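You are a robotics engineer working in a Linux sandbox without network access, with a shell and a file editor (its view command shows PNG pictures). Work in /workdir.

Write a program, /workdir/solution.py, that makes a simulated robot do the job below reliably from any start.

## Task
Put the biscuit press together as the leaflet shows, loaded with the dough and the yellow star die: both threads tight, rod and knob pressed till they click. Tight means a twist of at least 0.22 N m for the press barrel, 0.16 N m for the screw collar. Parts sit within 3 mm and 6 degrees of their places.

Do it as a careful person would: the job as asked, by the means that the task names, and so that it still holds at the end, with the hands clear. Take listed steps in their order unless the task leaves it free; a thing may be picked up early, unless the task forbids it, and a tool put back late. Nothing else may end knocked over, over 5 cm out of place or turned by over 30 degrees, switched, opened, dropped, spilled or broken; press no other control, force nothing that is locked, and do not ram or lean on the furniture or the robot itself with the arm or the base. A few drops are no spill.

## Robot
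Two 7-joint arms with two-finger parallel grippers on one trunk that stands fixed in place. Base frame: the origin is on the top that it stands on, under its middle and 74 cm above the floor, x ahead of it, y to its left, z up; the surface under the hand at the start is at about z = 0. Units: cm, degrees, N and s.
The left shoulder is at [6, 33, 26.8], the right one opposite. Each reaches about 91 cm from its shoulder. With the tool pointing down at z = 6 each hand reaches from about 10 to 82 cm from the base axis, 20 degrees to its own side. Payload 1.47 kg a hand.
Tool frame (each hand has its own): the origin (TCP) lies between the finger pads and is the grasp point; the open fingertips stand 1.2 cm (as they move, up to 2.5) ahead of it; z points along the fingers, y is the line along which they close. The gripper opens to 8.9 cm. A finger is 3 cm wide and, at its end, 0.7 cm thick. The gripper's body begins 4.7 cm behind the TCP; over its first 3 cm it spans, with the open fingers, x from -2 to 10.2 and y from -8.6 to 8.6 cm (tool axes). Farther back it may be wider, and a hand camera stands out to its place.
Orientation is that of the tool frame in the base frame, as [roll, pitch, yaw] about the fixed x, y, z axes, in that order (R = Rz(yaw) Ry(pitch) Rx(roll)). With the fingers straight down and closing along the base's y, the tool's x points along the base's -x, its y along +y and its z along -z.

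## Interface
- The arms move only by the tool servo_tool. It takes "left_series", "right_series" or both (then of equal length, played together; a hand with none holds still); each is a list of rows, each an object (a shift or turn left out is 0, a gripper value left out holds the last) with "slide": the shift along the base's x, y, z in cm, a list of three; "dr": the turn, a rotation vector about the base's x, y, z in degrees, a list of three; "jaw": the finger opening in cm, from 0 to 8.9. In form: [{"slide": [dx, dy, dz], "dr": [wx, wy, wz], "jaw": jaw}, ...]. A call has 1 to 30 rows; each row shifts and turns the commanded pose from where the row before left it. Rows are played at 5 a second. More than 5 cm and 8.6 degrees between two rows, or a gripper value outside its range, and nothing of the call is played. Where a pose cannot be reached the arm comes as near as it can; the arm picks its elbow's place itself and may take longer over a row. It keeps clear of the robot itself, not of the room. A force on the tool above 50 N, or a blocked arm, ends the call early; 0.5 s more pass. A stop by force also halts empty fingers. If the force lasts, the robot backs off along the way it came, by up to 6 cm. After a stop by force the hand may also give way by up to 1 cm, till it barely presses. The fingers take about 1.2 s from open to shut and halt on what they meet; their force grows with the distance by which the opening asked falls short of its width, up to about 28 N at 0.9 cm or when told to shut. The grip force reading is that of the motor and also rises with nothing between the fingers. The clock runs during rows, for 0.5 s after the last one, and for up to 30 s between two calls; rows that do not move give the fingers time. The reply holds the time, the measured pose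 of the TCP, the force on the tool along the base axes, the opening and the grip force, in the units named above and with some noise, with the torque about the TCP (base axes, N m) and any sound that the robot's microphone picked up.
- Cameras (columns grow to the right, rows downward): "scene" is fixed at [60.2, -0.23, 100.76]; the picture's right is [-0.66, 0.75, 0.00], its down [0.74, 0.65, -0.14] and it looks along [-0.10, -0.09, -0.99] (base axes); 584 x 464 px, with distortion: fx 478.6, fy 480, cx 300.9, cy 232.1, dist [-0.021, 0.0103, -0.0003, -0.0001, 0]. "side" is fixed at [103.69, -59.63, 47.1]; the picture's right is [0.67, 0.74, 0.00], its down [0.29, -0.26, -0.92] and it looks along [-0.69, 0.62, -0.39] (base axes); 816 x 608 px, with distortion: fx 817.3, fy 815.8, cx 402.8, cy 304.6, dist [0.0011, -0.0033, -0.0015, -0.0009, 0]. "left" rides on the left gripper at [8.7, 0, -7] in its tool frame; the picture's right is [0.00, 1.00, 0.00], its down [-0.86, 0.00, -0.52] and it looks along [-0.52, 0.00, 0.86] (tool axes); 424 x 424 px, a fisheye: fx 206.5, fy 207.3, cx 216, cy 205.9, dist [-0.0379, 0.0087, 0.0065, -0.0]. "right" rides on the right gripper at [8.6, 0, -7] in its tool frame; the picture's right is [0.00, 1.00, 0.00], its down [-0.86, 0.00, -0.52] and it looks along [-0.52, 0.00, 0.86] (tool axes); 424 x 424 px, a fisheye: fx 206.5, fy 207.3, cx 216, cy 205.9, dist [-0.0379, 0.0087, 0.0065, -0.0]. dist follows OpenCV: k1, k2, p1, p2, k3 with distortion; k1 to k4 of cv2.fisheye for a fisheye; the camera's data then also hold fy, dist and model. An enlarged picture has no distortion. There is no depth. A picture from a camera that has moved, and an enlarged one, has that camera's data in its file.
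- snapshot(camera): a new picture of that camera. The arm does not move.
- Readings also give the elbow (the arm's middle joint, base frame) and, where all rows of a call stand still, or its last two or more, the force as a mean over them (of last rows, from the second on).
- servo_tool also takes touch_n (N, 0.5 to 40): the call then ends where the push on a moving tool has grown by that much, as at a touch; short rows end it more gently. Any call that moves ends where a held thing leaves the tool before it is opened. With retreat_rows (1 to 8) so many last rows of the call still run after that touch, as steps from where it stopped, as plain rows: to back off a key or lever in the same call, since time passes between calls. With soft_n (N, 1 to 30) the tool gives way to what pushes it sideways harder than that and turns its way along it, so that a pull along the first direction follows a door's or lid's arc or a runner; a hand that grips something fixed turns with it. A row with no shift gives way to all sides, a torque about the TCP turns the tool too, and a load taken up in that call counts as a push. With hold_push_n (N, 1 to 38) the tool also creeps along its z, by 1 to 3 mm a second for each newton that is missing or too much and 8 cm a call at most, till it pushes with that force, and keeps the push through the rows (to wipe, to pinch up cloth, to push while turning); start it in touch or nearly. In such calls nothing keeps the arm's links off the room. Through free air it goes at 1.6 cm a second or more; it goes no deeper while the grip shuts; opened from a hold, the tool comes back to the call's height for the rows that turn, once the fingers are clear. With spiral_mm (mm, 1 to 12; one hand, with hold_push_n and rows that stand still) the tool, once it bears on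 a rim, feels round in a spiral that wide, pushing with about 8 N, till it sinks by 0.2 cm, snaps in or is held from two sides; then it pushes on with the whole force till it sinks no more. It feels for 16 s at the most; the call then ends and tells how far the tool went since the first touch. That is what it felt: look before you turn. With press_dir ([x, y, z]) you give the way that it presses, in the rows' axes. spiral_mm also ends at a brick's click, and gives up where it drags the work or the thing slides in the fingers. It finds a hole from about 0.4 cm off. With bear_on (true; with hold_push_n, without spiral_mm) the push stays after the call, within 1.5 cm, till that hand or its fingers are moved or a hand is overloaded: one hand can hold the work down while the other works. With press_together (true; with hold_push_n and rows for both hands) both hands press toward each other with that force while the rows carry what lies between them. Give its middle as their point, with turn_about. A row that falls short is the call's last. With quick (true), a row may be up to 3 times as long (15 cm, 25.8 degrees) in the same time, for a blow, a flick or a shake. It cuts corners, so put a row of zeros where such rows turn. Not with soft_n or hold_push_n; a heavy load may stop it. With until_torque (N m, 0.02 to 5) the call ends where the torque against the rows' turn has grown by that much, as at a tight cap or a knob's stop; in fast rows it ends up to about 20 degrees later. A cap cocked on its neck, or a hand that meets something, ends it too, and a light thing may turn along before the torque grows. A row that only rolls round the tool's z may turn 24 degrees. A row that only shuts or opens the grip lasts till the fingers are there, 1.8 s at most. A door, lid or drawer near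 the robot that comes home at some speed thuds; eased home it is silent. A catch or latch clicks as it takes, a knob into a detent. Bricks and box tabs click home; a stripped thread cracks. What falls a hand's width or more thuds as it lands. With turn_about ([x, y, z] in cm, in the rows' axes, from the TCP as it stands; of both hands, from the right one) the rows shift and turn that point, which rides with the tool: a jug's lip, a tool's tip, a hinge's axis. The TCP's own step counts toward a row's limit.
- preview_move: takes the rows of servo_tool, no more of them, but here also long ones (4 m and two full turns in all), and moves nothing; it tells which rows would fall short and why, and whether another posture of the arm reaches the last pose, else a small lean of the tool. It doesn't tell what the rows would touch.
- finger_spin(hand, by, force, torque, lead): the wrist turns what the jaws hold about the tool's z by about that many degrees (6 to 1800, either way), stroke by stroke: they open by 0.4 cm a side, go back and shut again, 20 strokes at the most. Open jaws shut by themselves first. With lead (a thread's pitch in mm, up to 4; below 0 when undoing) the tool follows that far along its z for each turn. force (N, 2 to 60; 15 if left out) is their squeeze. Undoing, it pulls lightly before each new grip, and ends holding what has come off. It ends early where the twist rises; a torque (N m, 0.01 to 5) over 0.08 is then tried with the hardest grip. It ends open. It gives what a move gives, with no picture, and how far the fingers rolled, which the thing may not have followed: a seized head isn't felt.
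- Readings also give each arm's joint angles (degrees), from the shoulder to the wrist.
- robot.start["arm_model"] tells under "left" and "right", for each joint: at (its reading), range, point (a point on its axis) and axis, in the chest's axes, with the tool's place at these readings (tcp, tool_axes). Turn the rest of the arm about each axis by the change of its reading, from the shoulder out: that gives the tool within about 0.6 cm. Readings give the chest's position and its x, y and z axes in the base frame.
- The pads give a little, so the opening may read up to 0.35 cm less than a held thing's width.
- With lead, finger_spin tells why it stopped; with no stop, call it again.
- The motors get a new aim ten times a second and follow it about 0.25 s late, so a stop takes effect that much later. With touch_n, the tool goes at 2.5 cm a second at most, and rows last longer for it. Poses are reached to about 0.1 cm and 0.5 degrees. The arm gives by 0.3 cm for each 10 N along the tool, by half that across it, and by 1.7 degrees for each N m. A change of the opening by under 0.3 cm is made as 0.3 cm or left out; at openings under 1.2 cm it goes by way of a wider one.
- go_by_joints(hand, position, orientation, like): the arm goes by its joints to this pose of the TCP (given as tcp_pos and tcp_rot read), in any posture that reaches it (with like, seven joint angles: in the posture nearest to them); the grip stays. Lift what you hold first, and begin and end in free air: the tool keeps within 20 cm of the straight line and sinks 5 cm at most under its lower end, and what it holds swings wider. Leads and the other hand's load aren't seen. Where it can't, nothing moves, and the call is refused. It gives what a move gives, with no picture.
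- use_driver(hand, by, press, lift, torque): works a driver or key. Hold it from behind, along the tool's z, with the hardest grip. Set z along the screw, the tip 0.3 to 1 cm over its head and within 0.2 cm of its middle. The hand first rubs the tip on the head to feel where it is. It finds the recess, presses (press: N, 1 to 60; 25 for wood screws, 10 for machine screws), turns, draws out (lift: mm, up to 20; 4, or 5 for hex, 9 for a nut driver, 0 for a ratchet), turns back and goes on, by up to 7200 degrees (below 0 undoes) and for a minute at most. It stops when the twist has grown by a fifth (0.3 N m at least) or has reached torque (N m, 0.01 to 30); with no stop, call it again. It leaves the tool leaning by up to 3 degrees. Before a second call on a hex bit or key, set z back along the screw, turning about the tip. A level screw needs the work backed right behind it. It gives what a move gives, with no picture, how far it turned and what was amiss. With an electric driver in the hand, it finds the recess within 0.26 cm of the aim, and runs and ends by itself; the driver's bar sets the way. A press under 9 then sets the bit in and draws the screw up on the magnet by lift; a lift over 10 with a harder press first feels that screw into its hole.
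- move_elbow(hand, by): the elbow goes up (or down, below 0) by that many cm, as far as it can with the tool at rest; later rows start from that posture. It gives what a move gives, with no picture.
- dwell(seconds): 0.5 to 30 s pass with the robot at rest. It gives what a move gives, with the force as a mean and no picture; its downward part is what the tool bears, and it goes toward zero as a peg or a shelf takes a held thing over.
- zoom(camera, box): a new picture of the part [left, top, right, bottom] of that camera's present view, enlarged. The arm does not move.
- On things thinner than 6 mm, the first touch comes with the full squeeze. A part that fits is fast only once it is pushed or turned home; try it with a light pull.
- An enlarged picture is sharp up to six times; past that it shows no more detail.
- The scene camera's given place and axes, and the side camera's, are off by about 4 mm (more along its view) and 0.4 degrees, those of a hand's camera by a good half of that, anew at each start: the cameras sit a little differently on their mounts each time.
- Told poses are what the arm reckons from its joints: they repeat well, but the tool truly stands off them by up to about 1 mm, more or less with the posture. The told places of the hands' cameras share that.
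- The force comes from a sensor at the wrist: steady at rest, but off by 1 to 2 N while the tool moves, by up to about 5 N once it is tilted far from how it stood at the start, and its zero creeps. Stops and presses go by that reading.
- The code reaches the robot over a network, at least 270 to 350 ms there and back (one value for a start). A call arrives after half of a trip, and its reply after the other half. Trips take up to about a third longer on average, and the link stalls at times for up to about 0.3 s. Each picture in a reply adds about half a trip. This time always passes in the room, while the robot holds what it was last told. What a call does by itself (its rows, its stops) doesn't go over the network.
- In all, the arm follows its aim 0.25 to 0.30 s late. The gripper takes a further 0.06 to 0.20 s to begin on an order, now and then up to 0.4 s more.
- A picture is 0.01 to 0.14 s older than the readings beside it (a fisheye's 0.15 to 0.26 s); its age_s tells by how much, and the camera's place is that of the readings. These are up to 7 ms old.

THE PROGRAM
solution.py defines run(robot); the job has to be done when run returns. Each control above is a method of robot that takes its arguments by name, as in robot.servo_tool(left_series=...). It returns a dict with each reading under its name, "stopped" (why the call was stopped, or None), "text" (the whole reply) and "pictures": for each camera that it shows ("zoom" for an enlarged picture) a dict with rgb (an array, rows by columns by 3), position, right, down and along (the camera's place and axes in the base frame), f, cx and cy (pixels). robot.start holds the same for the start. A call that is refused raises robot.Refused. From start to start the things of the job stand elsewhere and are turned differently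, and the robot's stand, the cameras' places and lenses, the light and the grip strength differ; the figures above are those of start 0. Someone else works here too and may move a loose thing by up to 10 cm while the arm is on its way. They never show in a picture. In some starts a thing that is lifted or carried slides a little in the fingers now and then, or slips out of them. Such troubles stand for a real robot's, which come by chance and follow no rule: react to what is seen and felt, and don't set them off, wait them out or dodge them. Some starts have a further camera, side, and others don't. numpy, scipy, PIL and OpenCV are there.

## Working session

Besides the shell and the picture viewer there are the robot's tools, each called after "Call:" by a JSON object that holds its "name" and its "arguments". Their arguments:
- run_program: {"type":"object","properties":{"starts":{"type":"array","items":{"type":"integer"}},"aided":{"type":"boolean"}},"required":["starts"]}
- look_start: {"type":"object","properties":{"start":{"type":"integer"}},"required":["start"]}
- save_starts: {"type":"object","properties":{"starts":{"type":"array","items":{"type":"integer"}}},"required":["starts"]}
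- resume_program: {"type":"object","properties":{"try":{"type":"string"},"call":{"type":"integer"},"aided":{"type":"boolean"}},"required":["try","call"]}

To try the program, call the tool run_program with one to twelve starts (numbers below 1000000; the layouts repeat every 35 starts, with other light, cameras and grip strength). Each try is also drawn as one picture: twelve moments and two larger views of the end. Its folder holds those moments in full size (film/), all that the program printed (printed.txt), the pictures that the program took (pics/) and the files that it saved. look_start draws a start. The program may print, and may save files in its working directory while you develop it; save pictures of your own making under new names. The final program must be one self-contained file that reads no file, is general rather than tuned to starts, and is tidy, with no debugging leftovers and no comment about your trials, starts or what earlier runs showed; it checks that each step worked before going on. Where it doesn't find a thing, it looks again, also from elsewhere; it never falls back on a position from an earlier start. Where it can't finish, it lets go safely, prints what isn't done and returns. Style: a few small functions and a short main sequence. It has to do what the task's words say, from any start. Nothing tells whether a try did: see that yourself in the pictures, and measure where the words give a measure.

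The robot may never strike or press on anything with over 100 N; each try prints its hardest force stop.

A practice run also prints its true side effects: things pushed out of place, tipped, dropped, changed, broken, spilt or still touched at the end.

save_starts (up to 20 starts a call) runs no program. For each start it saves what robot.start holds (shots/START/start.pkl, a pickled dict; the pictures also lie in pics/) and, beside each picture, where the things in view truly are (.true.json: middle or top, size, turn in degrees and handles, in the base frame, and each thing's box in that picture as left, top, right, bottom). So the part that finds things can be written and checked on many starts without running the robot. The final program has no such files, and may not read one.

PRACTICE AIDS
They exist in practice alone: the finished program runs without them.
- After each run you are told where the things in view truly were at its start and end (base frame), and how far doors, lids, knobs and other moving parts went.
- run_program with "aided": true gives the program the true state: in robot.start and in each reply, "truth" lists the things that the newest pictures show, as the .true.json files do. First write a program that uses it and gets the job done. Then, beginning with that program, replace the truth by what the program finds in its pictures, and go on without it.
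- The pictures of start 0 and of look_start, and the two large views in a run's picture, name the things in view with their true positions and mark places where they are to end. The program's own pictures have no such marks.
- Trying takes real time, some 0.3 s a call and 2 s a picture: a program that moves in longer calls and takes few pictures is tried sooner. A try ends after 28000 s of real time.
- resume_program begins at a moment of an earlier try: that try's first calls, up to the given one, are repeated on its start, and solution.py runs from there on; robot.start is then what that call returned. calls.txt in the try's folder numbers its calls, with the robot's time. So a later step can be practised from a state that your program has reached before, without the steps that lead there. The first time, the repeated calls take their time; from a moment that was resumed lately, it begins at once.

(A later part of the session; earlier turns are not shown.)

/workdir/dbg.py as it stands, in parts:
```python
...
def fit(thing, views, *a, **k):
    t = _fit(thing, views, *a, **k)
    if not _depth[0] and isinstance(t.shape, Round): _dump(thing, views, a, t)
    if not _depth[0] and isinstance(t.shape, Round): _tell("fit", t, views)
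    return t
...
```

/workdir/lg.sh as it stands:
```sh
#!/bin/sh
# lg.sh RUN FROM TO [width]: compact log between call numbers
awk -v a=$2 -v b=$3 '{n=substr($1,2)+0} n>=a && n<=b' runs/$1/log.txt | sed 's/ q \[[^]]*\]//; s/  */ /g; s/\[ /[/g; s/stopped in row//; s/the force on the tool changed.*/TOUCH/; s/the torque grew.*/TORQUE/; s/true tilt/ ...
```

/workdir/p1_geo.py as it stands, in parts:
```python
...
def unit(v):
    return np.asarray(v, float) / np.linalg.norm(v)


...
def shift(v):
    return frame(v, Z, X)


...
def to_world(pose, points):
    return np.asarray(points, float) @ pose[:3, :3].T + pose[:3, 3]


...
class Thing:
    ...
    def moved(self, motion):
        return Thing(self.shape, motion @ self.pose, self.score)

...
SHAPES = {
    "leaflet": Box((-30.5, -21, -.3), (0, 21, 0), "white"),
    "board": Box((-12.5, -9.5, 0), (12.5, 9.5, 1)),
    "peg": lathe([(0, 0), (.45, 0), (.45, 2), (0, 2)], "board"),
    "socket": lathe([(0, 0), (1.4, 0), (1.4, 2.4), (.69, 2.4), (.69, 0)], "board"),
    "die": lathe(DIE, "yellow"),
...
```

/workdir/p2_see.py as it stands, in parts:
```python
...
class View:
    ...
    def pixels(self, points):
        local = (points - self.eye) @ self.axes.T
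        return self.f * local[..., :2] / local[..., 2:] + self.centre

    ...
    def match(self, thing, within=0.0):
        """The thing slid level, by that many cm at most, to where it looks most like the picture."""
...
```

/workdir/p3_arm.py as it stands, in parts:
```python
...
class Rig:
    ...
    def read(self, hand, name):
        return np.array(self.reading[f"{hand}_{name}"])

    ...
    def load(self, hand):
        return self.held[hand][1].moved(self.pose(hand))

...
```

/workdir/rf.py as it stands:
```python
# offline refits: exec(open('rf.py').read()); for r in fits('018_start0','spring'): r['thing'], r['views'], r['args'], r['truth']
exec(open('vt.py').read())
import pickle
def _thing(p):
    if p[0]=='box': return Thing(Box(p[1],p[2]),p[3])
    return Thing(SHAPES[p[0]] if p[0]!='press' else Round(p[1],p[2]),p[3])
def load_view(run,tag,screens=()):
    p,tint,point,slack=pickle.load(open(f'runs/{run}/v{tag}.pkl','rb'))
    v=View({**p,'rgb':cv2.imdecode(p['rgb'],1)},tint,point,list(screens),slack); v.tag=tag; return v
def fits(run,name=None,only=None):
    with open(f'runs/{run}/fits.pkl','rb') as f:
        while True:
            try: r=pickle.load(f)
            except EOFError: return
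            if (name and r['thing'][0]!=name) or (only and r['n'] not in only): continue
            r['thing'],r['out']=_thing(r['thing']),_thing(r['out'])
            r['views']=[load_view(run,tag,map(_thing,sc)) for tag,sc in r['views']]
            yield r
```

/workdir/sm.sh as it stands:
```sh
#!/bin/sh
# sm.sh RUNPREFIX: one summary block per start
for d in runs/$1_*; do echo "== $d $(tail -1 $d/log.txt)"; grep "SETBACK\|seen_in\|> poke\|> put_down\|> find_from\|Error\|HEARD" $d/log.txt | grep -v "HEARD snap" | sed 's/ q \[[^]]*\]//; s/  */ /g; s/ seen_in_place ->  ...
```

Call:
{"name": "run_program", "arguments": {"starts": [6,9,12,17], "aided": true}}

```text
start 6: the program ran to its end; ended at 1288 s after 654 calls; force stops 0; side effects: none; picture: runs/021_start6/film.png
truly, at the start (base frame, cm): press foot ring middle [44.2, 1.0, 1.7], turned 66.0 degrees; star die middle [51.6, -23.0, 2.4], turned 75.0 degrees; chilled dough log middle [45.4, -29.5, 4.1], turned -128.0 degrees; piston middle [35.1, 14.6, 2.8], turned 37.0 degrees; long spring middle [39.2, 21.0, 3.8], turned -49.0 degrees; press barrel middle [50.6, -13.6, 3.5], turned -167.0 degrees; plunger rod middle [38.0, 26.0, 6.3], turned 90.0 degrees; screw collar middle [46.1, 17.9, 2.3], turned -134.0 degrees; palm knob middle [47.0, 36.2, 1.6], turned -93.0 degrees; flower die middle [57.0, -18.2, 2.4], turned 75.0 degrees; die board middle [47.3, -21.9, 1.0], turned 75.0 degrees; heart die middle [54.0, -29.8, 2.4], turned 75.0 degrees; biscuit press leaflet middle [19.2, -2.1, 13.3], turned 90.0 degrees; plunger board middle [46.0, 21.0, 1.7], turned 90.0 degrees
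truly, at the end (base frame, cm): press foot ring middle [44.0, 1.1, 1.7], turned 63.0 degrees; star die middle [44.1, 1.1, 1.8], turned 32.0 degrees; chilled dough log middle [44.0, 1.3, 5.2], turned -92.0 degrees; piston middle [44.0, 1.1, 10.1], turned -15.0 degrees; long spring middle [44.0, 1.2, 16.5], turned -75.0 degrees; press barrel middle [44.0, 1.1, 7.4], turned -28.0 degrees; plunger rod middle [44.0, 1.1, 15.6], turned 115.0 degrees; screw collar middle [44.0, 1.1, 12.5], turned 15.0 degrees; palm knob middle [44.0, 1.1, 21.2], turned 47.0 degrees; heart die middle [54.0, -29.8, 2.4], turned 75.0 degrees; plunger board middle [46.0, 21.0, 1.7], turned 90.0 degrees; die board middle [47.3, -21.9, 1.0], turned 75.0 degrees; flower die middle [57.0, -18.2, 2.4], turned 75.0 degrees
Setback: a pose is out of reach.
Setback: a pose is out of reach.
Setback: a pose is out of reach.
Setback: a pose is out of reach.
Setback: a pose is out of reach.
Setback: the fingers missed the knob.
The press is together.

start 9: the program ran to its end; ended at 1148 s after 590 calls; force stops 0; side effects: none; picture: runs/021_start9/film.png
truly, at the start (base frame, cm): press foot ring middle [43.0, -5.5, 1.7], turned 89.0 degrees; star die middle [52.0, -25.1, 2.4], turned 103.0 degrees; chilled dough log middle [36.3, -12.7, 2.0], turned -161.0 degrees; piston middle [54.8, 8.3, 2.8], turned -153.0 degrees; long spring middle [38.6, 14.8, 3.8], turned 122.0 degrees; press barrel middle [39.9, -28.4, 3.5], turned -160.0 degrees; plunger rod middle [38.6, 21.0, 6.3], turned 88.0 degrees; screw collar middle [51.0, 15.7, 2.3], turned 5.0 degrees; palm knob middle [60.9, 23.7, 1.6], turned 176.0 degrees; plunger board middle [46.4, 15.7, 1.7], turned 88.0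 degrees; biscuit press leaflet middle [20.6, -5.1, 13.3], turned 92.0 degrees; flower die middle [54.5, -18.3, 2.4], turned 103.0 degrees; die board middle [47.6, -26.1, 1.0], turned 103.0 degrees; heart die middle [57.2, -30.0, 2.4], turned 103.0 degrees
truly, at the end (base frame, cm): press foot ring middle [43.2, -5.3, 1.7], turned 86.0 degrees; star die middle [43.3, -5.2, 1.8], turned -171.0 degrees; chilled dough log middle [43.2, -5.3, 5.2], turned 109.0 degrees; piston middle [43.3, -5.3, 10.1], turned 170.0 degrees; long spring middle [43.2, -5.2, 16.5], turned 87.0 degrees; press barrel middle [43.2, -5.3, 7.3], turned 13.0 degrees; plunger rod middle [43.3, -5.3, 15.6], turned 52.0 degrees; screw collar middle [43.2, -5.3, 12.5], turned 147.0 degrees; palm knob middle [43.3, -5.3, 21.2], turned 140.0 degrees; die board middle [47.6, -26.1, 1.0], turned 103.0 degrees; plunger board middle [46.4, 15.7, 1.7], turned 88.0 degrees; heart die middle [57.2, -30.0, 2.4], turned 103.0 degrees; flower die middle [54.5, -18.3, 2.4], turned 103.0 degrees; biscuit press leaflet middle [20.6, -5.1, 13.3], turned 92.0 degrees
The press is together.

start 12: the program ran to its end; ended at 1165 s after 587 calls; force stops 0; side effects: none; picture: runs/021_start12/film.png
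truly, at the start (base frame, cm): press foot ring middle [43.8, 1.1, 1.7], turned 99.0 degrees; star die middle [51.1, -24.1, 2.4], turned 82.0 degrees; chilled dough log middle [45.4, -14.9, 4.1], turned -41.0 degrees; piston middle [59.4, 10.7, 2.4], turned 170.0 degrees; long spring middle [54.7, 22.3, 3.8], turned -119.0 degrees; press barrel middle [28.9, -24.9, 2.8], turned 113.0 degrees; plunger rod middle [37.7, 25.7, 6.3], turned 91.0 degrees; screw collar middle [43.9, 15.7, 2.3], turned 156.0 degrees; palm knob middle [46.2, 26.6, 2.6], turned -97.0 degrees; biscuit press leaflet middle [21.2, -0.6, 13.3], turned 90.0 degrees; plunger board middle [45.8, 20.9, 1.7], turned 91.0 degrees; flower die middle [56.0, -18.8, 2.4], turned 82.0 degrees; die board middle [46.7, -23.5, 1.0], turned 82.0 degrees; heart die middle [54.2, -30.6, 2.4], turned 82.0 degrees
truly, at the end (base frame, cm): press foot ring middle [43.9, 1.4, 1.7], turned 95.0 degrees; star die middle [43.9, 1.4, 1.8], turned 41.0 degrees; chilled dough log middle [43.9, 1.6, 5.2], turned -3.0 degrees; piston middle [43.9, 1.4, 10.1], turned 180.0 degrees; long spring middle [43.9, 1.4, 16.5], turned -151.0 degrees; press barrel middle [43.9, 1.4, 7.4], turned 136.0 degrees; plunger rod middle [43.9, 1.4, 15.5], turned 53.0 degrees; screw collar middle [43.9, 1.4, 12.5], turned -61.0 degrees; palm knob middle [43.9, 1.4, 21.2], turned -134.0 degrees; heart die middle [54.2, -30.6, 2.4], turned 82.0 degrees; die board middle [46.7, -23.5, 1.0], turned 82.0 degrees; plunger board middle [45.8, 20.9, 1.7], turned 91.0 degrees; flower die middle [56.0, -18.8, 2.4], turned 82.0 degrees
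The press is together.

start 17: the program ran to its end; ended at 1693 s after 898 calls; force stops 0; side effects: press dough broken; picture: runs/021_start17/film.png
truly, at the start (base frame, cm): press foot ring middle [41.9, -11.6, 1.7], turned 84.0 degrees; star die middle [50.5, -35.5, 2.4], turned 89.0 degrees; chilled dough log middle [36.1, -34.6, 4.1], turned 1.0 degrees; piston middle [59.9, 4.3, 2.4], turned -93.0 degrees; long spring middle [41.5, 4.0, 3.8], turned -142.0 degrees; press barrel middle [35.2, -40.8, 3.5], turned 37.0 degrees; plunger rod middle [38.0, 16.0, 6.3], turned 90.0 degrees; screw collar middle [45.2, 10.2, 2.3], turned -103.0 degrees; palm knob middle [48.0, 25.0, 1.6], turned -56.0 degrees; plunger board middle [46.0, 11.0, 1.7], turned 90.0 degrees; biscuit press leaflet middle [19.9, -2.3, 13.3], turned 92.0 degrees; flower die middle [54.6, -29.6, 2.4], turned 89.0 degrees; die board middle [46.0, -35.4, 1.0], turned 89.0 degrees; heart die middle [54.4, -41.6, 2.4], turned 89.0 degrees
truly, at the end (base frame, cm): press foot ring middle [41.5, -11.6, 1.7], turned 82.0 degrees; star die middle [41.4, -11.7, 1.8], turned 32.0 degrees; chilled dough log middle [41.6, -11.7, 4.5], turned 40.0 degrees; piston middle [41.4, -11.6, 8.7], turned -133.0 degrees; long spring middle [41.5, 4.0, 3.8], turned -142.0 degrees; press barrel middle [41.5, -11.6, 7.4], turned -28.0 degrees; plunger rod middle [41.0, -10.9, 14.1], turned -54.0 degrees; screw collar middle [45.2, 10.2, 2.3], turned -103.0 degrees; palm knob middle [48.0, 25.0, 1.6], turned -56.0 degrees; die board middle [46.0, -35.4, 1.0], turned 89.0 degrees; heart die middle [54.4, -41.6, 2.4], turned 89.0 degrees; flower die middle [54.6, -29.6, 2.4], turned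 89.0 degrees; plunger board middle [46.0, 11.0, 1.7], turned 90.0 degrees
Setback: the die is not seen in its place.
Setback: the die is not seen in its place.
Setback: the rod is not seen in its place.
Setback: the rod is not seen in its place.
Setback: the rod is not seen in its place.
Setback: the rod is not seen in its place.
Setback: the rod is not seen in its place.
Setback: the rod is not seen in its place.
Setback: the rod is not seen in its place.
Setback: the rod is not seen in its place.
Setback: the rod is not seen in its place.
Not done: rod, collar, spring, knob.
```

```bash
cd /workdir && sh sm.sh 021
```

```text
== runs/021_start12 [587] cpu 51.445277373
[48] .68 z1.43,0.7;[91] .80 z2.95,0.5;[217] .75 z2.25,0.8;[250] .69 z1.77,0.2;[283] .71 z8.22,1.2;[329] .70 z10.22,4.1;[364] .89 z11.85,0.5;[510] .93 z11.18,0.2;[545] .86 z13.64,0.2;[586] .87 z19.62,0.1;
== runs/021_start17 [898] cpu 49.995491742
[50] .83 z2.59,0.5;[50] > poke ['right', 'die'];[61] .89 z2.6,0.2;[61] > poke ['left', 'die'];[72] .84 z2.59,0.5;[72] > poke ['right', 'die'];[78] SETBACK in check the die is not seen in its place;[90] .84 z2.59,0.4;[90] > poke ['right', 'die'];[101] .89 z2.6,0.2;[101] > poke ['left', 'die'];[112] .84 z2.6,0.5;[112] > poke ['right', 'die'];[118] SETBACK in check the die is not seen in its place;[129] .60 z1.41,0.4;[174] .74 z2.98,0.1;[281] .75 z2.23,0.2;[315] .65 z2.41,1.3;[348] .79 z8.28,0.9;HEARD thud, thud ;[398] .24 z10.89,1.6;[403] .29 z9.97,1.0;[408] .28 z10.72,1.5;[408] SETBACK in check the rod is not seen in its place;[468] .57 z10.3,0.5;[468] > poke ['left', 'rod'];[490] .54 z9.62,3.0;[490] > poke ['right', 'rod'];[512] .42 z10.32,1.7;[512] > poke ['left', 'rod'];[524] SETBACK in check the rod is not seen in its place;[535] .30 z10.6,0.7;[535] > poke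 ['left', 'rod'];[552] .36 z11.,3.3;[552] > poke ['right', 'rod'];[570] .68 z9.36,4.4;[570] > poke ['left', 'rod'];[583] SETBACK in check the rod is not seen in its place;[591] > find_from_elsewhere ['press'];[598] .65 z9.34,5.9;[598] > poke ['left', 'rod'];[615] .24 z9.62,0.4;[620] .44 z9.56,1.7;[620] > poke ['left', 'rod'];[633] SETBACK in check the rod is not seen in its place;[641] > find_from_elsewhere ['press'];[648] .39 z9.74,2.0;[648] > poke ['right', 'rod'];[665] .69 z9.41,3.3;[665] > poke ['left', 'rod'];[682] .25 z9.59,0.6;[682] SETBACK in check the rod is not seen in its place;[690] > find_from_elsewhere ['press'];[697] .68 z9.39,2.6;[697] > poke ['left', 'rod'];[714] .25 z9.6,1.1;[719] .65 z9.3,5.8;[719] > poke ['left', 'rod'];[731] SETBACK in check the rod is not seen in its place;[739] > find_from_elsewhere ['press'];[746] .22 z9.56,0.1;[751] .66 z9.29,7.0;[751] > poke ['left', 'rod'];[767] .29 z11.19,2.5;[767] SETBACK in check the rod is not seen in its place;[775] > find_from_elsewhere ['press'];[782] .71 z9.43,3.8;[782] > poke ['left', 'rod'];[799] .31 z11.12,4.1;[799] > poke ['right', 'rod'];[817] .70 z9.37,5.4;[817] > poke ['left', 'rod'];[830] SETBACK in check the rod is not seen in its place;[838] > find_from_elsewhere ['press'];[845] .71 z9.32,4.3;[845] > poke ['left', 'rod'];[862] .31 z9.63,1.3;[862] > poke ['right', 'rod'];[880] .71 z9.34,4.5;[880] > poke ['left', 'rod'];[893] SETBACK in check the rod is not seen in its place;
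== runs/021_start6 [654] cpu 47.477771707
[48] .81 z2.58,0.3;[48] > poke ['right', 'die'];[59] .83 z2.6,0.2;[59] > poke ['left', 'die'];[70] .59 z1.35,0.2;[117] .77 z2.98,0.3;[224] .77 z2.22,0.3;[261] .69 z1.54,1.1;[261] > poke ['right', 'dough'];[262] SETBACK in poke a pose is out of reach;[273] .67 z1.51,1.7;[273] > poke ['right', 'dough'];[274] SETBACK in poke a pose is out of reach;[285] .66 z1.48,1.7;[285] > poke ['right', 'dough'];[286] SETBACK in poke a pose is out of reach;[297] .67 z1.57,1.3;[297] > poke ['right', 'dough'];[298] SETBACK in poke a pose is out of reach;[309] .67 z1.58,1.3;[309] > poke ['right', 'dough'];[310] SETBACK in poke a pose is out of reach;[321] .77 z2.28,1.9;[354] .87 z8.22,0.7;[393] .70 z10.1,2.6;[428] .92 z11.91,0.2;[535] .94 z11.21,0.3;[570] .89 z13.77,2.2;[583] SETBACK in pick_up the fingers missed the knob;[653] .85 z19.63,0.1;
== runs/021_start9 [590] cpu 42.240607863
[48] .63 z1.35,0.2;[94] .78 z2.98,0.2;[210] .78 z2.25,0.1;[258] .76 z2.06,1.7;[291] .86 z8.3,1.1;[330] .71 z10.05,4.3;[365] .92 z11.89,0.3;[508] .93 z11.2,0.3;[547] .93 z13.78,2.8;[589] .85 z19.68,0.4;
```

```bash
cd /workdir && sh lg.sh 021_start17 349 408 150 | grep -v joints; ls runs/021_start17 | grep "^o0[456]\|^o3[6-9]\|^o12"| tr '\n' ' '
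```

```text
[351] rec press sc 0.89 foot [41.68 -11.44 -0.04] tilt 0.0 err [0.18 0.16 -0.04] tt 0 ['351_scene']
[352] rec rod sc 0.63 foot [38.48 16.15 0.88] tilt 0.0 err [0.48 0.15 -0.17] tt 0 ['352_scene']
[353] rec rod sc 0.48 foot [20.36 -47.84 1.21] tilt 90.7 err [-18.89 -58.75 -5.15] tt 0 ['353_scene']
[354] rec rod sc 0.61 foot [18.54 -37.58 1.52] tilt 97.6 err [-19.46 -58.78 -5.47] tt 0 ['354_scene']
[355] rec rod sc 0.53 foot [18.02 -39.4 -0.1 ] tilt 78.2 err [-19.32 -60.5 -5.33] tt 0 ['355_scene']
[355] > pick_up ['rod']
[356] t745 L jaw 3.6 [35.04 34.43 31.99] F [1.4 -0.5 -0.8] Mz 0.0 op 3.6 0.1 
[360] rec rod sc 0.72 foot [37.73 15.9 0.72] tilt 0.0 err [-0.27 -0.1 -0.33] tt 0 ['360_left']
[362] rec rod sc 0.72 foot [37.75 15.93 0.86] tilt 0.0 err [-0.25 -0.07 -0.19] tt 0 ['360_left', '362_left']
[364] t762 L 25 rows [37.79 15.91 7.16] F [0.9 -0.5 -1.3] Mz 0.0 op 3.6 0.1 
[365] t764 L jaw 0.0 [37.79 15.92 7.16] F [1.4 -0.3 -0.8] Mz 0.0 op 0.99 27.9 
[366] t767 L 10 rows [37.83 15.89 16.23] F [1. -0.4 -1. ] Mz -0.01 op 0.99 28.2 
[366] > put_in ['left', 'rod']
[366] > line_up ['left', 'rod']
[367] t768 R jaw 8.9 [35.03 -38. 32. ] F [-0.2 -0.2 -0.1] Mz 0.02 op 8.87 0.0 
[372] fit press sc 0.84 foot [41.92 -11.94 -0. ] tilt 0.3 err [0.41 -0.33 -0. ] tt 0 ['371_left', '372_right']
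[372] fit rod sc 0.48 foot [41.3 -11.06 14.25] tilt 0.5 err [-0.61 0.48 -0.3 ] tt 0 ['371_left', '372_right']
[372] fit rod sc 0.29 foot [42.3 -10.84 13.88] tilt 0.8 err [0.39 0.73 -0.67] tt 0 ['371_left', '372_right']
[373] t778 L 2 rows [42.24 -12.21 21.16] F [1.3 -0.3 -1.1] Mz 0.0 op 0.99 28.3 
[375] fit press sc 0.85 foot [41.91 -11.99 0.02] tilt 0.5 err [0.41 -0.37 0.02] tt 0 ['374_left', '375_right']
[375] fit rod sc 0.44 foot [41.87 -11.99 14.57] tilt 1.2 err [-0.56 0.51 -0.38] tt 0 ['374_left', '375_right']
[375] fit rod sc 0.29 foot [42.88 -11.85 14.72] tilt 1.1 err [0.5 0.65 -0.23] tt 0 ['374_left', '375_right']
[375] > lower ['left', 'rod']
[376] t782 L 5 rows [42.28 -12.16 18.99] F [1.3 -0.6 -0.4] Mz 0.0 op 0.99 28.0 
[377] t785 L 20 rows [42.32 -12.16 17.99] F [1.1 0.1 1.5] Mz 0.0 op 0.99 27.7 STOP  13  TOUCH
[378] fit press sc 0.85 foot [41.91 -11.97 -0.01] tilt 0.7 err [0.41 -0.35 -0.01] tt 0 ['378_right']
[378] > press_down ['left']
[379] t787 L 1 rows [42.34 -12.18 17.76] F [1.2 -0.3 1.8] Mz 0.0 op 0.99 28.3 
[380] t788 L 1 rows [42.32 -12.15 17.61] F [1.6 -0.4 3. ] Mz -0.01 op 0.99 27.4 
[381] t789 L 1 rows [42.32 -12.16 17.37] F [1.3 0.1 3.4] Mz 0.0 op 0.99 28.4 
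[382] t790 L 1 rows [42.36 -12.22 17.25] F [0.7 0.3 4.5] Mz 0.0 op 0.99 27.7 
[383] t791 L 1 rows [42.3 -12.2 17.1] F [0.9 -0.8 5.7] Mz 0.0 op 0.99 27.5 
[384] t792 L 1 rows [42.36 -12.19 16.99] F [0.9 -0.6 7.4] Mz 0.0 op 0.99 27.8 
[385] t793 L 1 rows [42.39 -12.16 16.9 ] F [1.7 -1.1 9.1] Mz -0.01 op 0.99 28.2 
[386] t794 L 1 rows [42.3 -12.18 16.78] F [1.4 -0.9 10.6] Mz 0.0 op 0.99 28.2 
[387] t795 L 1 rows [42.36 -12.18 16.59] F [1.5 -0.9 10.9] Mz 0.0 op 0.99 28.1 
[388] t796 L 1 rows [42.34 -12.16 16.41] F [1.6 -0.9 12.4] Mz 0.01 op 0.99 27.8 
[389] t797 L 1 rows [42.38 -12.15 16.23] F [1.4 -0.1 14. ] Mz 0.03 op 0.99 27.4 
[390] t798 L 1 rows [42.34 -12.25 16.08] F [1.1 0.2 15.2] Mz 0.0 op 0.99 27.7 
[391] t799 L 1 rows [42.31 -12.22 15.92] F [1.5 0.3 16.2] Mz 0.0 op 0.99 27.8 
[392] t800 L 1 rows [42.18 -12.06 16.16] F [2.4 -1.8 6. ] Mz 0.0 op 0.99 27.1 
[393] t804 L jaw 3.4 [42.2 -12.06 16.44] F [1. -0.4 0.9] Mz 0.0 op 3.37 0.1 
[394] t806 L 5 rows [41.98 -11.85 25.62] F [0.9 -0.6 -0.7] Mz 0.0 op 3.37 0.0 HEARD thud, thud 
[394] > check ['rod']
[396] t810 R jaw 8.9 [41.79 -28.13 28.28] F [-0.3 -0.4 0.1] Mz 0.0 op 8.87 0.1 
[398] fit press sc 0.85 foot [42. -11.88 0.03] tilt 0.6 err [0.49 -0.27 0.03] tt 0 ['398_right']
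[398] fit rod sc 0.24 foot [42.01 -11.88 10.92] tilt 2.1 err [-14.34 3.45 15.67] tt 90 ['398_right']
[398] seen_in_place -> sc 0.24 foot [0.06 -0.11 10.89] tilt 1.6 0.2s
[400] t817 L jaw 8.9 [34.96 34.53 32. ] F [0.9 -0.4 -0.4] Mz 0.0 op 8.87 0.1 
[403] fit press sc 0.87 foot [41.66 -11.98 0.03] tilt 0.7 err [0.15 -0.4 0.03] tt 0 ['403_left']
[403] fit rod sc 0.29 foot [41.7 -12.01 10. ] tilt 1.7 err [-14.54 3.04 14.75] tt 90 ['403_left']
[403] seen_in_place -> sc 0.29 foot [0.06 0.09 9.97] tilt 1.0 0.2s
[406] t828 R jaw 8.9 [35.01 -38.02 31.97] F [-0.3 0.1 -0.4] Mz 0.02 op 8.87 0.1 
[408] fit press sc 0.86 foot [42.01 -11.86 -0.01] tilt 0.7 err [0.5 -0.24 -0.01] tt 0 ['408_right']
[408] fit rod sc 0.28 foot [41.97 -11.88 10.71] tilt 2.1 err [-14.35 3.47 15.45] tt 90 ['408_right']
[408] seen_in_place -> sc 0.28 foot [0.01 -0.14 10.72] tilt 1.5 0.2s
[408] SETBACK in check the rod is not seen in its place
[408] > recover []
o042_left.jpg o050_left.jpg o061_right.jpg o126_scene.jpg o129_left.jpg o360_left.jpg o362_left.jpg o371_left.jpg o372_right.jpg o374_left.jpg o375_right.jpg o378_right.jpg o398_right.jpg 
```

```bash
cd /workdir && sh lg.sh 021_start17 36 58 150 | grep -v joints; cat > om.py <<'E'
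# om.py H run/tag ... : montage of overlays into v/a.jpg
import cv2,sys,glob,numpy as np
H=int(sys.argv[1]); ims=[]
for a in sys.argv[2:]:
    if '/' in a: run,a=a.split('/')
    for f in sorted(glob.glob(f'runs/{run}/o{a}*.jpg'))[:1]:
        i=cv2.imread(f); i=cv2.resize(i,(int(i.shape[1]*H/i.shape[0]),H)); cv2.putText(i,a,(4,16),0,.55,(255,255,255),2); ims.append(i)
rows=[[]]
for i in ims:
    if sum(x.shape[1] for x in rows[-1])+i.shape[1]>1700: rows.append([])
    rows[-1].append(i)
rows=[np.hstack(r) for r in rows]; W=max(r.shape[1] for r in rows)
cv2.imwrite('v/a.jpg',np.vstack([np.pad(r,((0,0),(0,W-r.shape[1]),(0,0))) for r in rows]))
E
```

```text
[36] fit press sc 0.88 foot [41.99 -11.16 0.64] tilt 0.2 err [0.09 0.43 0.64] tt 0 ['035_right', '036_left']
[36] fit die sc 0.87 foot [41.96 -11.14 5.94] tilt 0.3 err [0.06 0.46 0.49] tt 0 ['035_right', '036_left']
[36] fit die sc 0.87 foot [41.96 -11.13 5.94] tilt 0.3 err [0.06 0.47 0.49] tt 0 ['035_right', '036_left']
[37] t55 R 1 rows [42.11 -11.51 8.14] F [-0.1 -0.2 -0.2] Mz 0.01 op 4.96 27.3 
[39] fit press sc 0.90 foot [41.98 -11.18 0.62] tilt 0.1 err [0.07 0.42 0.62] tt 0 ['038_right', '039_left']
[39] fit die sc 0.88 foot [42.01 -11.21 5.95] tilt 0.2 err [0.01 0.39 0.5 ] tt 0 ['038_right', '039_left']
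[39] fit die sc 0.88 foot [42.01 -11.21 5.95] tilt 0.2 err [0.01 0.39 0.5 ] tt 0 ['038_right', '039_left']
[39] > lower ['right', 'die']
[40] t57 R 3 rows [42.12 -11.46 6.77] F [0.2 -0.4 -0.3] Mz 0.01 op 4.96 27.2 
[41] t61 R 10 rows [42.03 -11.43 5.81] F [0. -0.2 0.1] Mz 0.0 op 4.96 27.5 STOP  10  TOUCH
[42] fit press sc 0.93 foot [42. -11.97 0.11] tilt 0.2 err [0.1 -0.37 0.11] tt 0 ['042_left']
[43] t62 R 1 rows [42.02 -11.42 5.91] F [-0.1 -0.1 -0.3] Mz 0.01 op 4.96 28.1 
[44] t64 R jaw 7.4 [42.02 -11.42 5.9 ] F [0.1 -0.2 -0.1] Mz 0.0 op 7.41 0.0 
[45] t66 R 2 rows [41.97 -11.46 8.84] F [-0.1 -0.4 -0.2] Mz 0.0 op 7.41 0.1 
[45] > check ['die']
[48] t71 L jaw 8.9 [42.22 5.11 19. ] F [0.4 0.4 0.1] Mz -0.04 op 8.87 0.0 
[50] fit press sc 0.80 foot [42.03 -12.05 0.07] tilt 0.1 err [0.13 -0.45 0.07] tt 0 ['050_left']
[50] fit die sc 0.83 foot [42.04 -11.99 2.66] tilt 0.4 err [0.15 -0.5 1.21] tt 0 ['050_left']
[50] seen_in_place -> sc 0.83 foot [0.02 0.06 2.59] tilt 0.5 0.1s
[50] > poke ['right', 'die']
[51] t76 R jaw 0.0 [35.03 -38.03 32.01] F [-0.1 -0.3 -0.2] Mz 0.01 op 0.0 22.9 
[54] t86 R 30 rows [42. -11.17 4.92] F [0. 0.2 -0.3] Mz 0.01 op 0.0 22.6 
[55] t88 R 5 rows [42.03 -11.16 4.63] F [-0.2 -0.2 0.3] Mz 0.01 op 0.0 22.6 STOP  5  TOUCH
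[56] t90 R 5 rows [41.91 -11.19 9.37] F [-0.1 -0.4 -0.3] Mz -0.01 op 0.0 22.6 
[58] t96 R jaw 8.9 [41.92 -11.19 9.34] F [0.2 -0.4 -0.1] Mz 0.0 op 8.84 0.0 
```

```bash
cd /workdir && python3 om.py 330 021_start17/050 061 129 371 372 374 375 378 398
```

```text
(no output)
```

View /workdir/v/a.jpg

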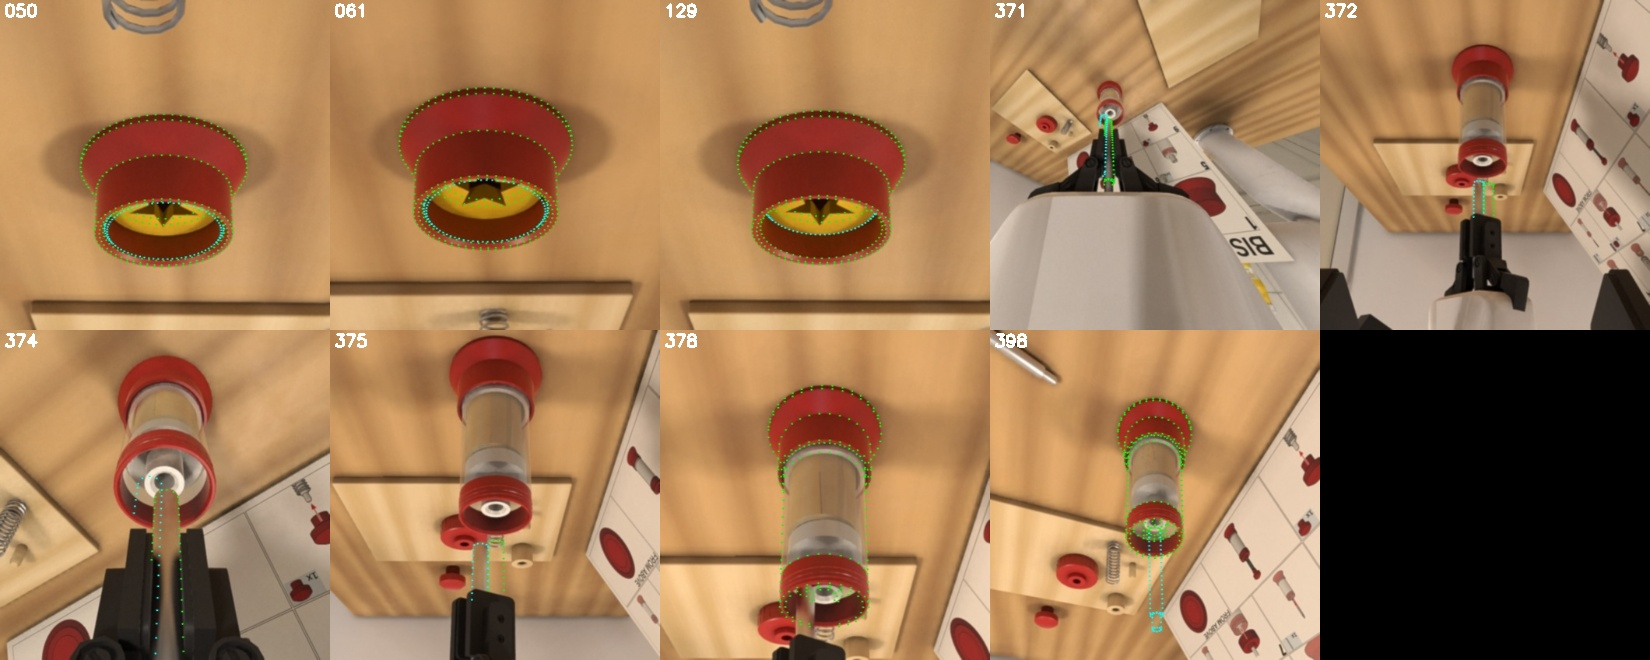

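```bash
cd /workdir && cat > /tmp/c.py <<'E'
exec(open('rf.py').read())
import glob,os
SHAPES['spring']=SHAPES['spring']
for run in sorted(os.path.basename(os.path.dirname(f)) for f in glob.glob('runs/*/fits.pkl')):
    last=None; done=set()
    with open(f'runs/{run}/fits.pkl','rb') as f:
        rs=[]
        while True:
            try: rs.append(pickle.load(f))
            except EOFError: break
    ns=sorted({r['n'] for r in rs if r['thing'][0]=='rod' and len(r['views'])==2 and r['args'][0][0]==.5})[:2]
    for r in fits(run,None,ns):
        if r['thing'].shape is not SHAPES['rod']:
            perr=to_world(r['out'].pose,1.7*Z)-r['truth']['ring']['centre']; perr=to_world(r['out'].pose,11.9*Z)-[*r['truth']['ring']['centre'][:2],11.9]; continue
        if r['args'][0][0]!=.5: continue
        th=r['thing']; x=unit(np.cross(r['views'][0].axes[0],th.axis)); y=r['views'][0].axes[0]; true=np.array(r['truth']['rod']['centre'])+perr
        out=[]
        for d in (-.9,-.45,0,.45,.9):
            t=fit(th.moved(shift(d*x)),r['views'],(.5,.5,1,5,5,5),.2); e=t.middle-true
            out.append(f"{t.score:.2f}({e@x:+.1f},{e@y:+.1f},{e[2]:+.1f})")
        e=th.middle-true
        print(run[1:3],run[9:],r['n'],f"prior({e@x:+.1f},{e@y:+.1f},{e[2]:+.1f})",*out)
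E
python3 - < /tmp/c.py; for d in runs/018_start[024] runs/021_start*; do grep -A6 "> lower.*rod" $d/log.txt | grep "STOP\|> press_d" | head -2| cut -c1-75 | tr '\n' ' '; grep -B1 "jaw 0.0.*op 0.9\|jaw 0.0.*op 1.0" $d/log.txt | head -1 | cut -c1-45;  grep "HEARD snap" $d/log.txt | cut -c1-75; done
```

```text
15 5 281 prior(-0.2,+0.2,+0.2) 0.52(-1.3,+0.2,-0.0) 0.43(+0.1,+0.2,-0.2) 0.40(-0.0,+0.2,+0.2) 0.43(+0.0,+0.1,+0.2) 0.40(+1.0,+0.1,+0.5)
15 5 284 prior(+0.1,-0.1,+0.4) 0.54(-1.1,-0.2,-0.1) 0.52(-0.5,-0.2,+0.1) 0.49(+0.1,-0.2,+0.2) 0.51(+0.5,-0.2,+0.6) 0.45(+1.2,-0.2,+0.5)
17 3 396 prior(-0.2,+0.0,-0.4) 0.56(-1.2,+0.0,-0.6) 0.38(-0.3,+0.0,-0.6) 0.52(+0.1,+0.0,-0.7) 0.45(+0.1,-0.0,+0.0) 0.45(+0.5,+0.0,-0.1)
17 3 399 prior(+0.1,-0.1,-0.3) 0.52(-1.0,-0.1,-0.4) 0.47(+0.1,-0.1,+0.0) 0.48(-0.0,+0.0,+0.1) 0.45(+0.0,+0.0,+0.1) 0.46(+1.4,-0.1,-0.2)
18 0 287 prior(-0.4,+0.2,-0.1) 0.55(-1.4,+0.1,+0.1) 0.41(-0.9,+0.1,+0.3) 0.53(+0.0,+0.1,-0.2) 0.54(+0.1,+0.1,-0.2) 0.42(+0.4,+0.1,-0.1)
18 0 290 prior(+0.0,+0.1,-0.2) 0.46(-1.0,+0.0,+0.1) 0.43(-0.0,+0.0,-0.1) 0.43(-0.0,+0.0,-0.0) 0.41(+0.5,+0.1,-0.0) 0.42(+1.1,+0.1,-0.3)
18 2 327 prior(-0.4,+0.3,+0.1) 0.57(-1.5,+0.1,-0.1) 0.49(-0.7,+0.1,-0.3) 0.47(-0.0,+0.1,+0.1) 0.37(-0.4,+0.4,+0.4) 0.32(+1.0,+0.2,+0.1)
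18 2 330 prior(-0.0,+0.1,+0.3) 0.45(-0.6,-0.0,+0.1) 0.48(-0.1,-0.0,+0.2) 0.48(-0.1,-0.0,+0.2) 0.43(+0.5,+0.0,+0.4) 0.41(+1.1,+0.0,+0.1)
18 4 310 prior(-0.1,-0.2,-0.2) 0.59(-1.1,-0.0,-0.5) 0.46(-0.6,-0.1,-0.4) 0.44(-0.0,-0.0,+0.1) 0.44(-0.1,-0.1,+0.0) 0.38(+0.6,-0.1,-0.2)
18 4 313 prior(-0.1,+0.0,-0.2) 0.52(-1.2,+0.0,-0.2) 0.44(-0.5,+0.0,-0.4) 0.49(-0.2,+0.0,+0.0) 0.44(-0.1,+0.0,+0.1) 0.44(+0.8,+0.0,-0.0)
21 12 302 prior(-0.2,+0.0,+0.4) 0.55(-1.2,+0.1,+0.5) 0.45(-0.3,+0.1,+0.3) 0.50(+0.0,+0.0,+0.2) 0.54(+0.1,+0.0,+0.2) 0.42(+0.9,+0.0,+0.6)
21 12 305 prior(-0.0,+0.1,+0.4) 0.47(-0.6,+0.1,-0.1) 0.50(-0.1,+0.1,+0.2) 0.49(-0.2,+0.1,+0.1) 0.51(+0.3,+0.1,+0.1) 0.43(+0.7,+0.1,+0.7)
21 17 372 prior(+0.8,-0.0,+0.0) 0.61(+0.0,+0.0,+0.1) 0.64(+0.1,-0.1,+0.1) 0.45(+0.9,+0.0,-0.3) 0.44(+1.3,+0.0,-0.3) 0.46(+1.3,-0.1,+0.4)
21 17 375 prior(+1.2,-0.1,-0.3) 0.51(+0.0,-0.2,+0.1) 0.42(+1.0,-0.1,-0.2) 0.46(+1.3,-0.1,-0.3) 0.47(+2.1,-0.1,-0.4) 0.44(+2.0,-0.1,-0.2)
21 6 373 prior(-0.1,+0.2,-0.1) 0.52(-1.2,+0.0,+0.1) 0.47(-0.2,+0.1,+0.0) 0.49(-0.0,+0.0,-0.0) 0.51(+0.1,+0.0,+0.1) 0.44(+1.0,+0.0,+0.3)
21 6 376 prior(+0.1,-0.1,-0.1) 0.57(-1.2,-0.1,-0.4) 0.49(-0.1,-0.1,-0.1) 0.49(+0.0,-0.1,-0.0) 0.49(+0.0,-0.1,-0.0) 0.43(+1.3,-0.2,+0.1)
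21 9 310 prior(+0.1,+0.1,-0.1) 0.53(-0.6,-0.1,-0.4) 0.49(-0.0,-0.1,-0.1) 0.48(+0.1,-0.1,-0.1) 0.50(+0.4,-0.1,-0.2) 0.45(+1.3,-0.1,-0.1)
21 9 313 prior(-0.0,-0.1,-0.2) 0.53(-1.2,-0.2,-0.4) 0.42(-0.5,-0.1,-0.1) 0.45(+0.0,-0.1,-0.0) 0.44(+0.3,-0.1,-0.1) 0.42(+0.8,-0.1,-0.3)
[293] > press_down ['left'] [279] t545 L 24 rows [38.28 21.12  7.32] F [ 
[299] t577 L 1 rows [ 45.31 -10.64  16.23] F [-3.4  2.9 18. ] Mz 0.01 op 1.
[610] t1187 L 1 rows [ 45.5  -10.63  23.25] F [-0.5 -0.5 22.6] Mz -0.01 op 
[335] t637 L 21 rows [43.15 -1.52 16.58] F [-0.3  0.2  0.3] Mz 0.01 op 1.01 [336] > press_down ['left'] [319] t611 L 25 rows [36.76 25.54  7.2 ] F [-
[345] t647 L 1 rows [43.26 -1.64 15.72] F [-4.5  2.9 20.3] Mz 0.02 op 1.01 
[608] t1153 L 1 rows [43.1  -1.64 23.3 ] F [ 0.2  0.5 30.2] Mz -0.01 op 3.9
[315] t609 L 21 rows [44.83 -1.63 16.59] F [-0.1  0.1  1.5] Mz -0.01 op 1.0 [316] > press_down ['left'] [302] t585 L 25 rows [38.58 27.76  7.25] F [0
[321] t615 L 1 rows [44.92 -1.72 16.28] F [-1.2  1.4 12.6] Mz 0.0 op 1.01 2
[313] t628 L 22 rows [43.85  1.47 16.81] F [-0.6  0.3  1.6] Mz -0.01 op 0.9 [314] > press_down ['left'] [294] t599 L 25 rows [37.74 25.78  7.45] F [-
[322] t637 L 1 rows [44.01  1.3  15.98] F [-1.4  2.3 19.9] Mz -0.02 op 0.99
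[579] t1151 L 1 rows [43.83  1.59 23.32] F [-0.6 -0.1 24.7] Mz -0.02 op 3.9
[377] t785 L 20 rows [ 42.32 -12.16  17.99] F [1.1 0.1 1.5] Mz 0.0 op 0.99  [378] > press_down ['left'] [364] t762 L 25 rows [37.79 15.91  7.16] F [ 
[378] t734 L 21 rows [44.26  1.   16.67] F [ 0.4 -0.3 -0.2] Mz 0.0 op 1.0 2 [379] > press_down ['left'] [365] t712 L 24 rows [38.04 25.86  7.32] F [ 
[386] t742 L 1 rows [44.42  0.84 16.26] F [-3.8  2.4 18.6] Mz 0.03 op 1.0 2
[646] t1274 R 1 rows [44.11  1.17 23.45] F [ 0.   0.2 31.6] Mz 0.02 op 3.93
[315] t614 L 21 rows [43.44 -5.14 16.62] F [-0.7  0.9 -0.4] Mz 0.01 op 1.0  [316] > press_down ['left'] [302] t590 L 25 rows [38.6  21.04  7.26] F [-
[323] t621 L 1 rows [43.48 -5.22 15.71] F [-1.5  1.9 11.6] Mz 0.02 op 1.0 2
[582] t1134 L 1 rows [43.31 -5.28 23.36] F [-1.7  1.5 22.6] Mz 0.01 op 3.96
```

```bash
cd /workdir && cat > /tmp/c.py <<'E'
exec(open('rf.py').read())
import glob,os
ims=[]
for run in sorted(os.path.basename(os.path.dirname(f)) for f in glob.glob('runs/*/fits.pkl')):
    with open(f'runs/{run}/fits.pkl','rb') as f:
        rs=[]
        while True:
            try: rs.append(pickle.load(f))
            except EOFError: break
    ns=sorted({r['n'] for r in rs if r['thing'][0]=='rod' and len(r['views'])==2 and r['args'][0][0]==.5})[:2]
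    for r in fits(run,None,ns):
        if r['thing'].shape is not SHAPES['rod']:
            perr=to_world(r['out'].pose,11.9*Z)-[*r['truth']['ring']['centre'][:2],11.9]; continue
        if r['args'][0][0]!=.5: continue
        th=r['thing']; v=r['views'][1]; th=th.moved(shift(np.array(r['truth']['rod']['centre'])+perr-th.middle)); x=v.axes[0]
        print(run[1:3],run[9:].rjust(2),r['n'],*[f"{v.match(th.moved(shift(d*x)),0).score*100:2.0f}" for d in np.arange(-1.3,1.31,.1)])
        c=v.pixels(th.foot+1*Z); s=v.scale
        if r['n']==ns[-1]: ims.append(cv2.warpAffine(v.rgb.clip(0,255).astype(np.uint8)[:,:,::-1],np.array([[30/s,0,90-c[0]*30/s],[0,30/s,200-c[1]*30/s]]),(180,330),flags=cv2.INTER_CUBIC))
cv2.imwrite('v/a.jpg',np.hstack(ims))
E
python3 - < /tmp/c.py
```

```text
15  5 281 33 37 35 30 28 24 23 19 24 25 28 26 30 32 26 20 17 16 18 23 25 24 26 28 23 20 17
15  5 284 32 29 23 21 26 21 18 15 14 21 25 24 26 34 36 30 24 23 23 25 28 31 32 33 32 28 26
17  3 396 38 22 16 21 28 25 13 14 14 16 18 12 13 16 19 23 19 18 15 16 17 18 22 26 28 25 24
17  3 399 23 16 19 22 19 12  8 10 12 16 17 17 25 28 29 26 23 22 18 20 23 25 28 30 33 27 29
18  0 287 31 19 19 24 24 16 20 22 20 19 22 22 25 21 18 11 14 20 16 19 23 24 27 29 31 27 22
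18  0 290 20 16 19 24 21 13 11 13 20 15 19 21 29 29 30 27 21 23 21 17 25 26 31 32 36 33 26
18  2 327 19 18 21 19 19 15 20 21 22 19 16 24 30 28 22 15 16 18 17 18 23 27 32 30 23 20 18
18  2 330 21 37 22 23 19 17 20 22 24 20 16 23 28 28 24 16 18 17 19 21 17 27 32 28 19 16 13
18  4 310 31 30 36 41 38 38 29 17 20 18 17 20 31 29 25 26 18 18 18 20 18 19 26 27 25 21 22
18  4 313 30 19 26 39 37 34 11 12 18 20 23 25 32 35 28 23 20 18 23 26 25 23 26 28 20 21 21
21 12 302 42 25 27 24 27 23 19 25 23 26 32 37 41 40 37 30 28 29 24 19 19 22 26 30 26 22 26
21 12 305 33 20 17 17 23 24 22 24 26 26 26 25 34 40 38 35 32 29 31 30 27 20 28 31 30 25 28
21 17 372 54 52 55 58 56 50 46 47 50 52 50 55 64 66 42 26 20 21 20 23 26 26 31 32 25 20 22
21 17 375 56 58 60 58 53 53 51 45 55 50 48 52 60 47 28 22 17 18 24 28 28 25 28 26 22 24 24
21  6 373 29 28 35 21 21 16 11 15 18 20 17 29 27 33 35 26 21 19 21 22 18 22 20 25 24 18 20
21  6 376 25 26 21 17 18 13  6 16 18 22 22 24 30 33 29 22 16 19 23 23 27 25 30 29 23  9  9
21  9 310 40 34 45 45 26 28 31 41 33 20 22 25 30 32 30 24 23 25 23 18 16 19 25 29 28 25 22
21  9 313 37 33 41 29 21 18 32 38 29 29 31 33 37 34 28 23 29 26 26 23 21 20 25 22 22 23 22
```

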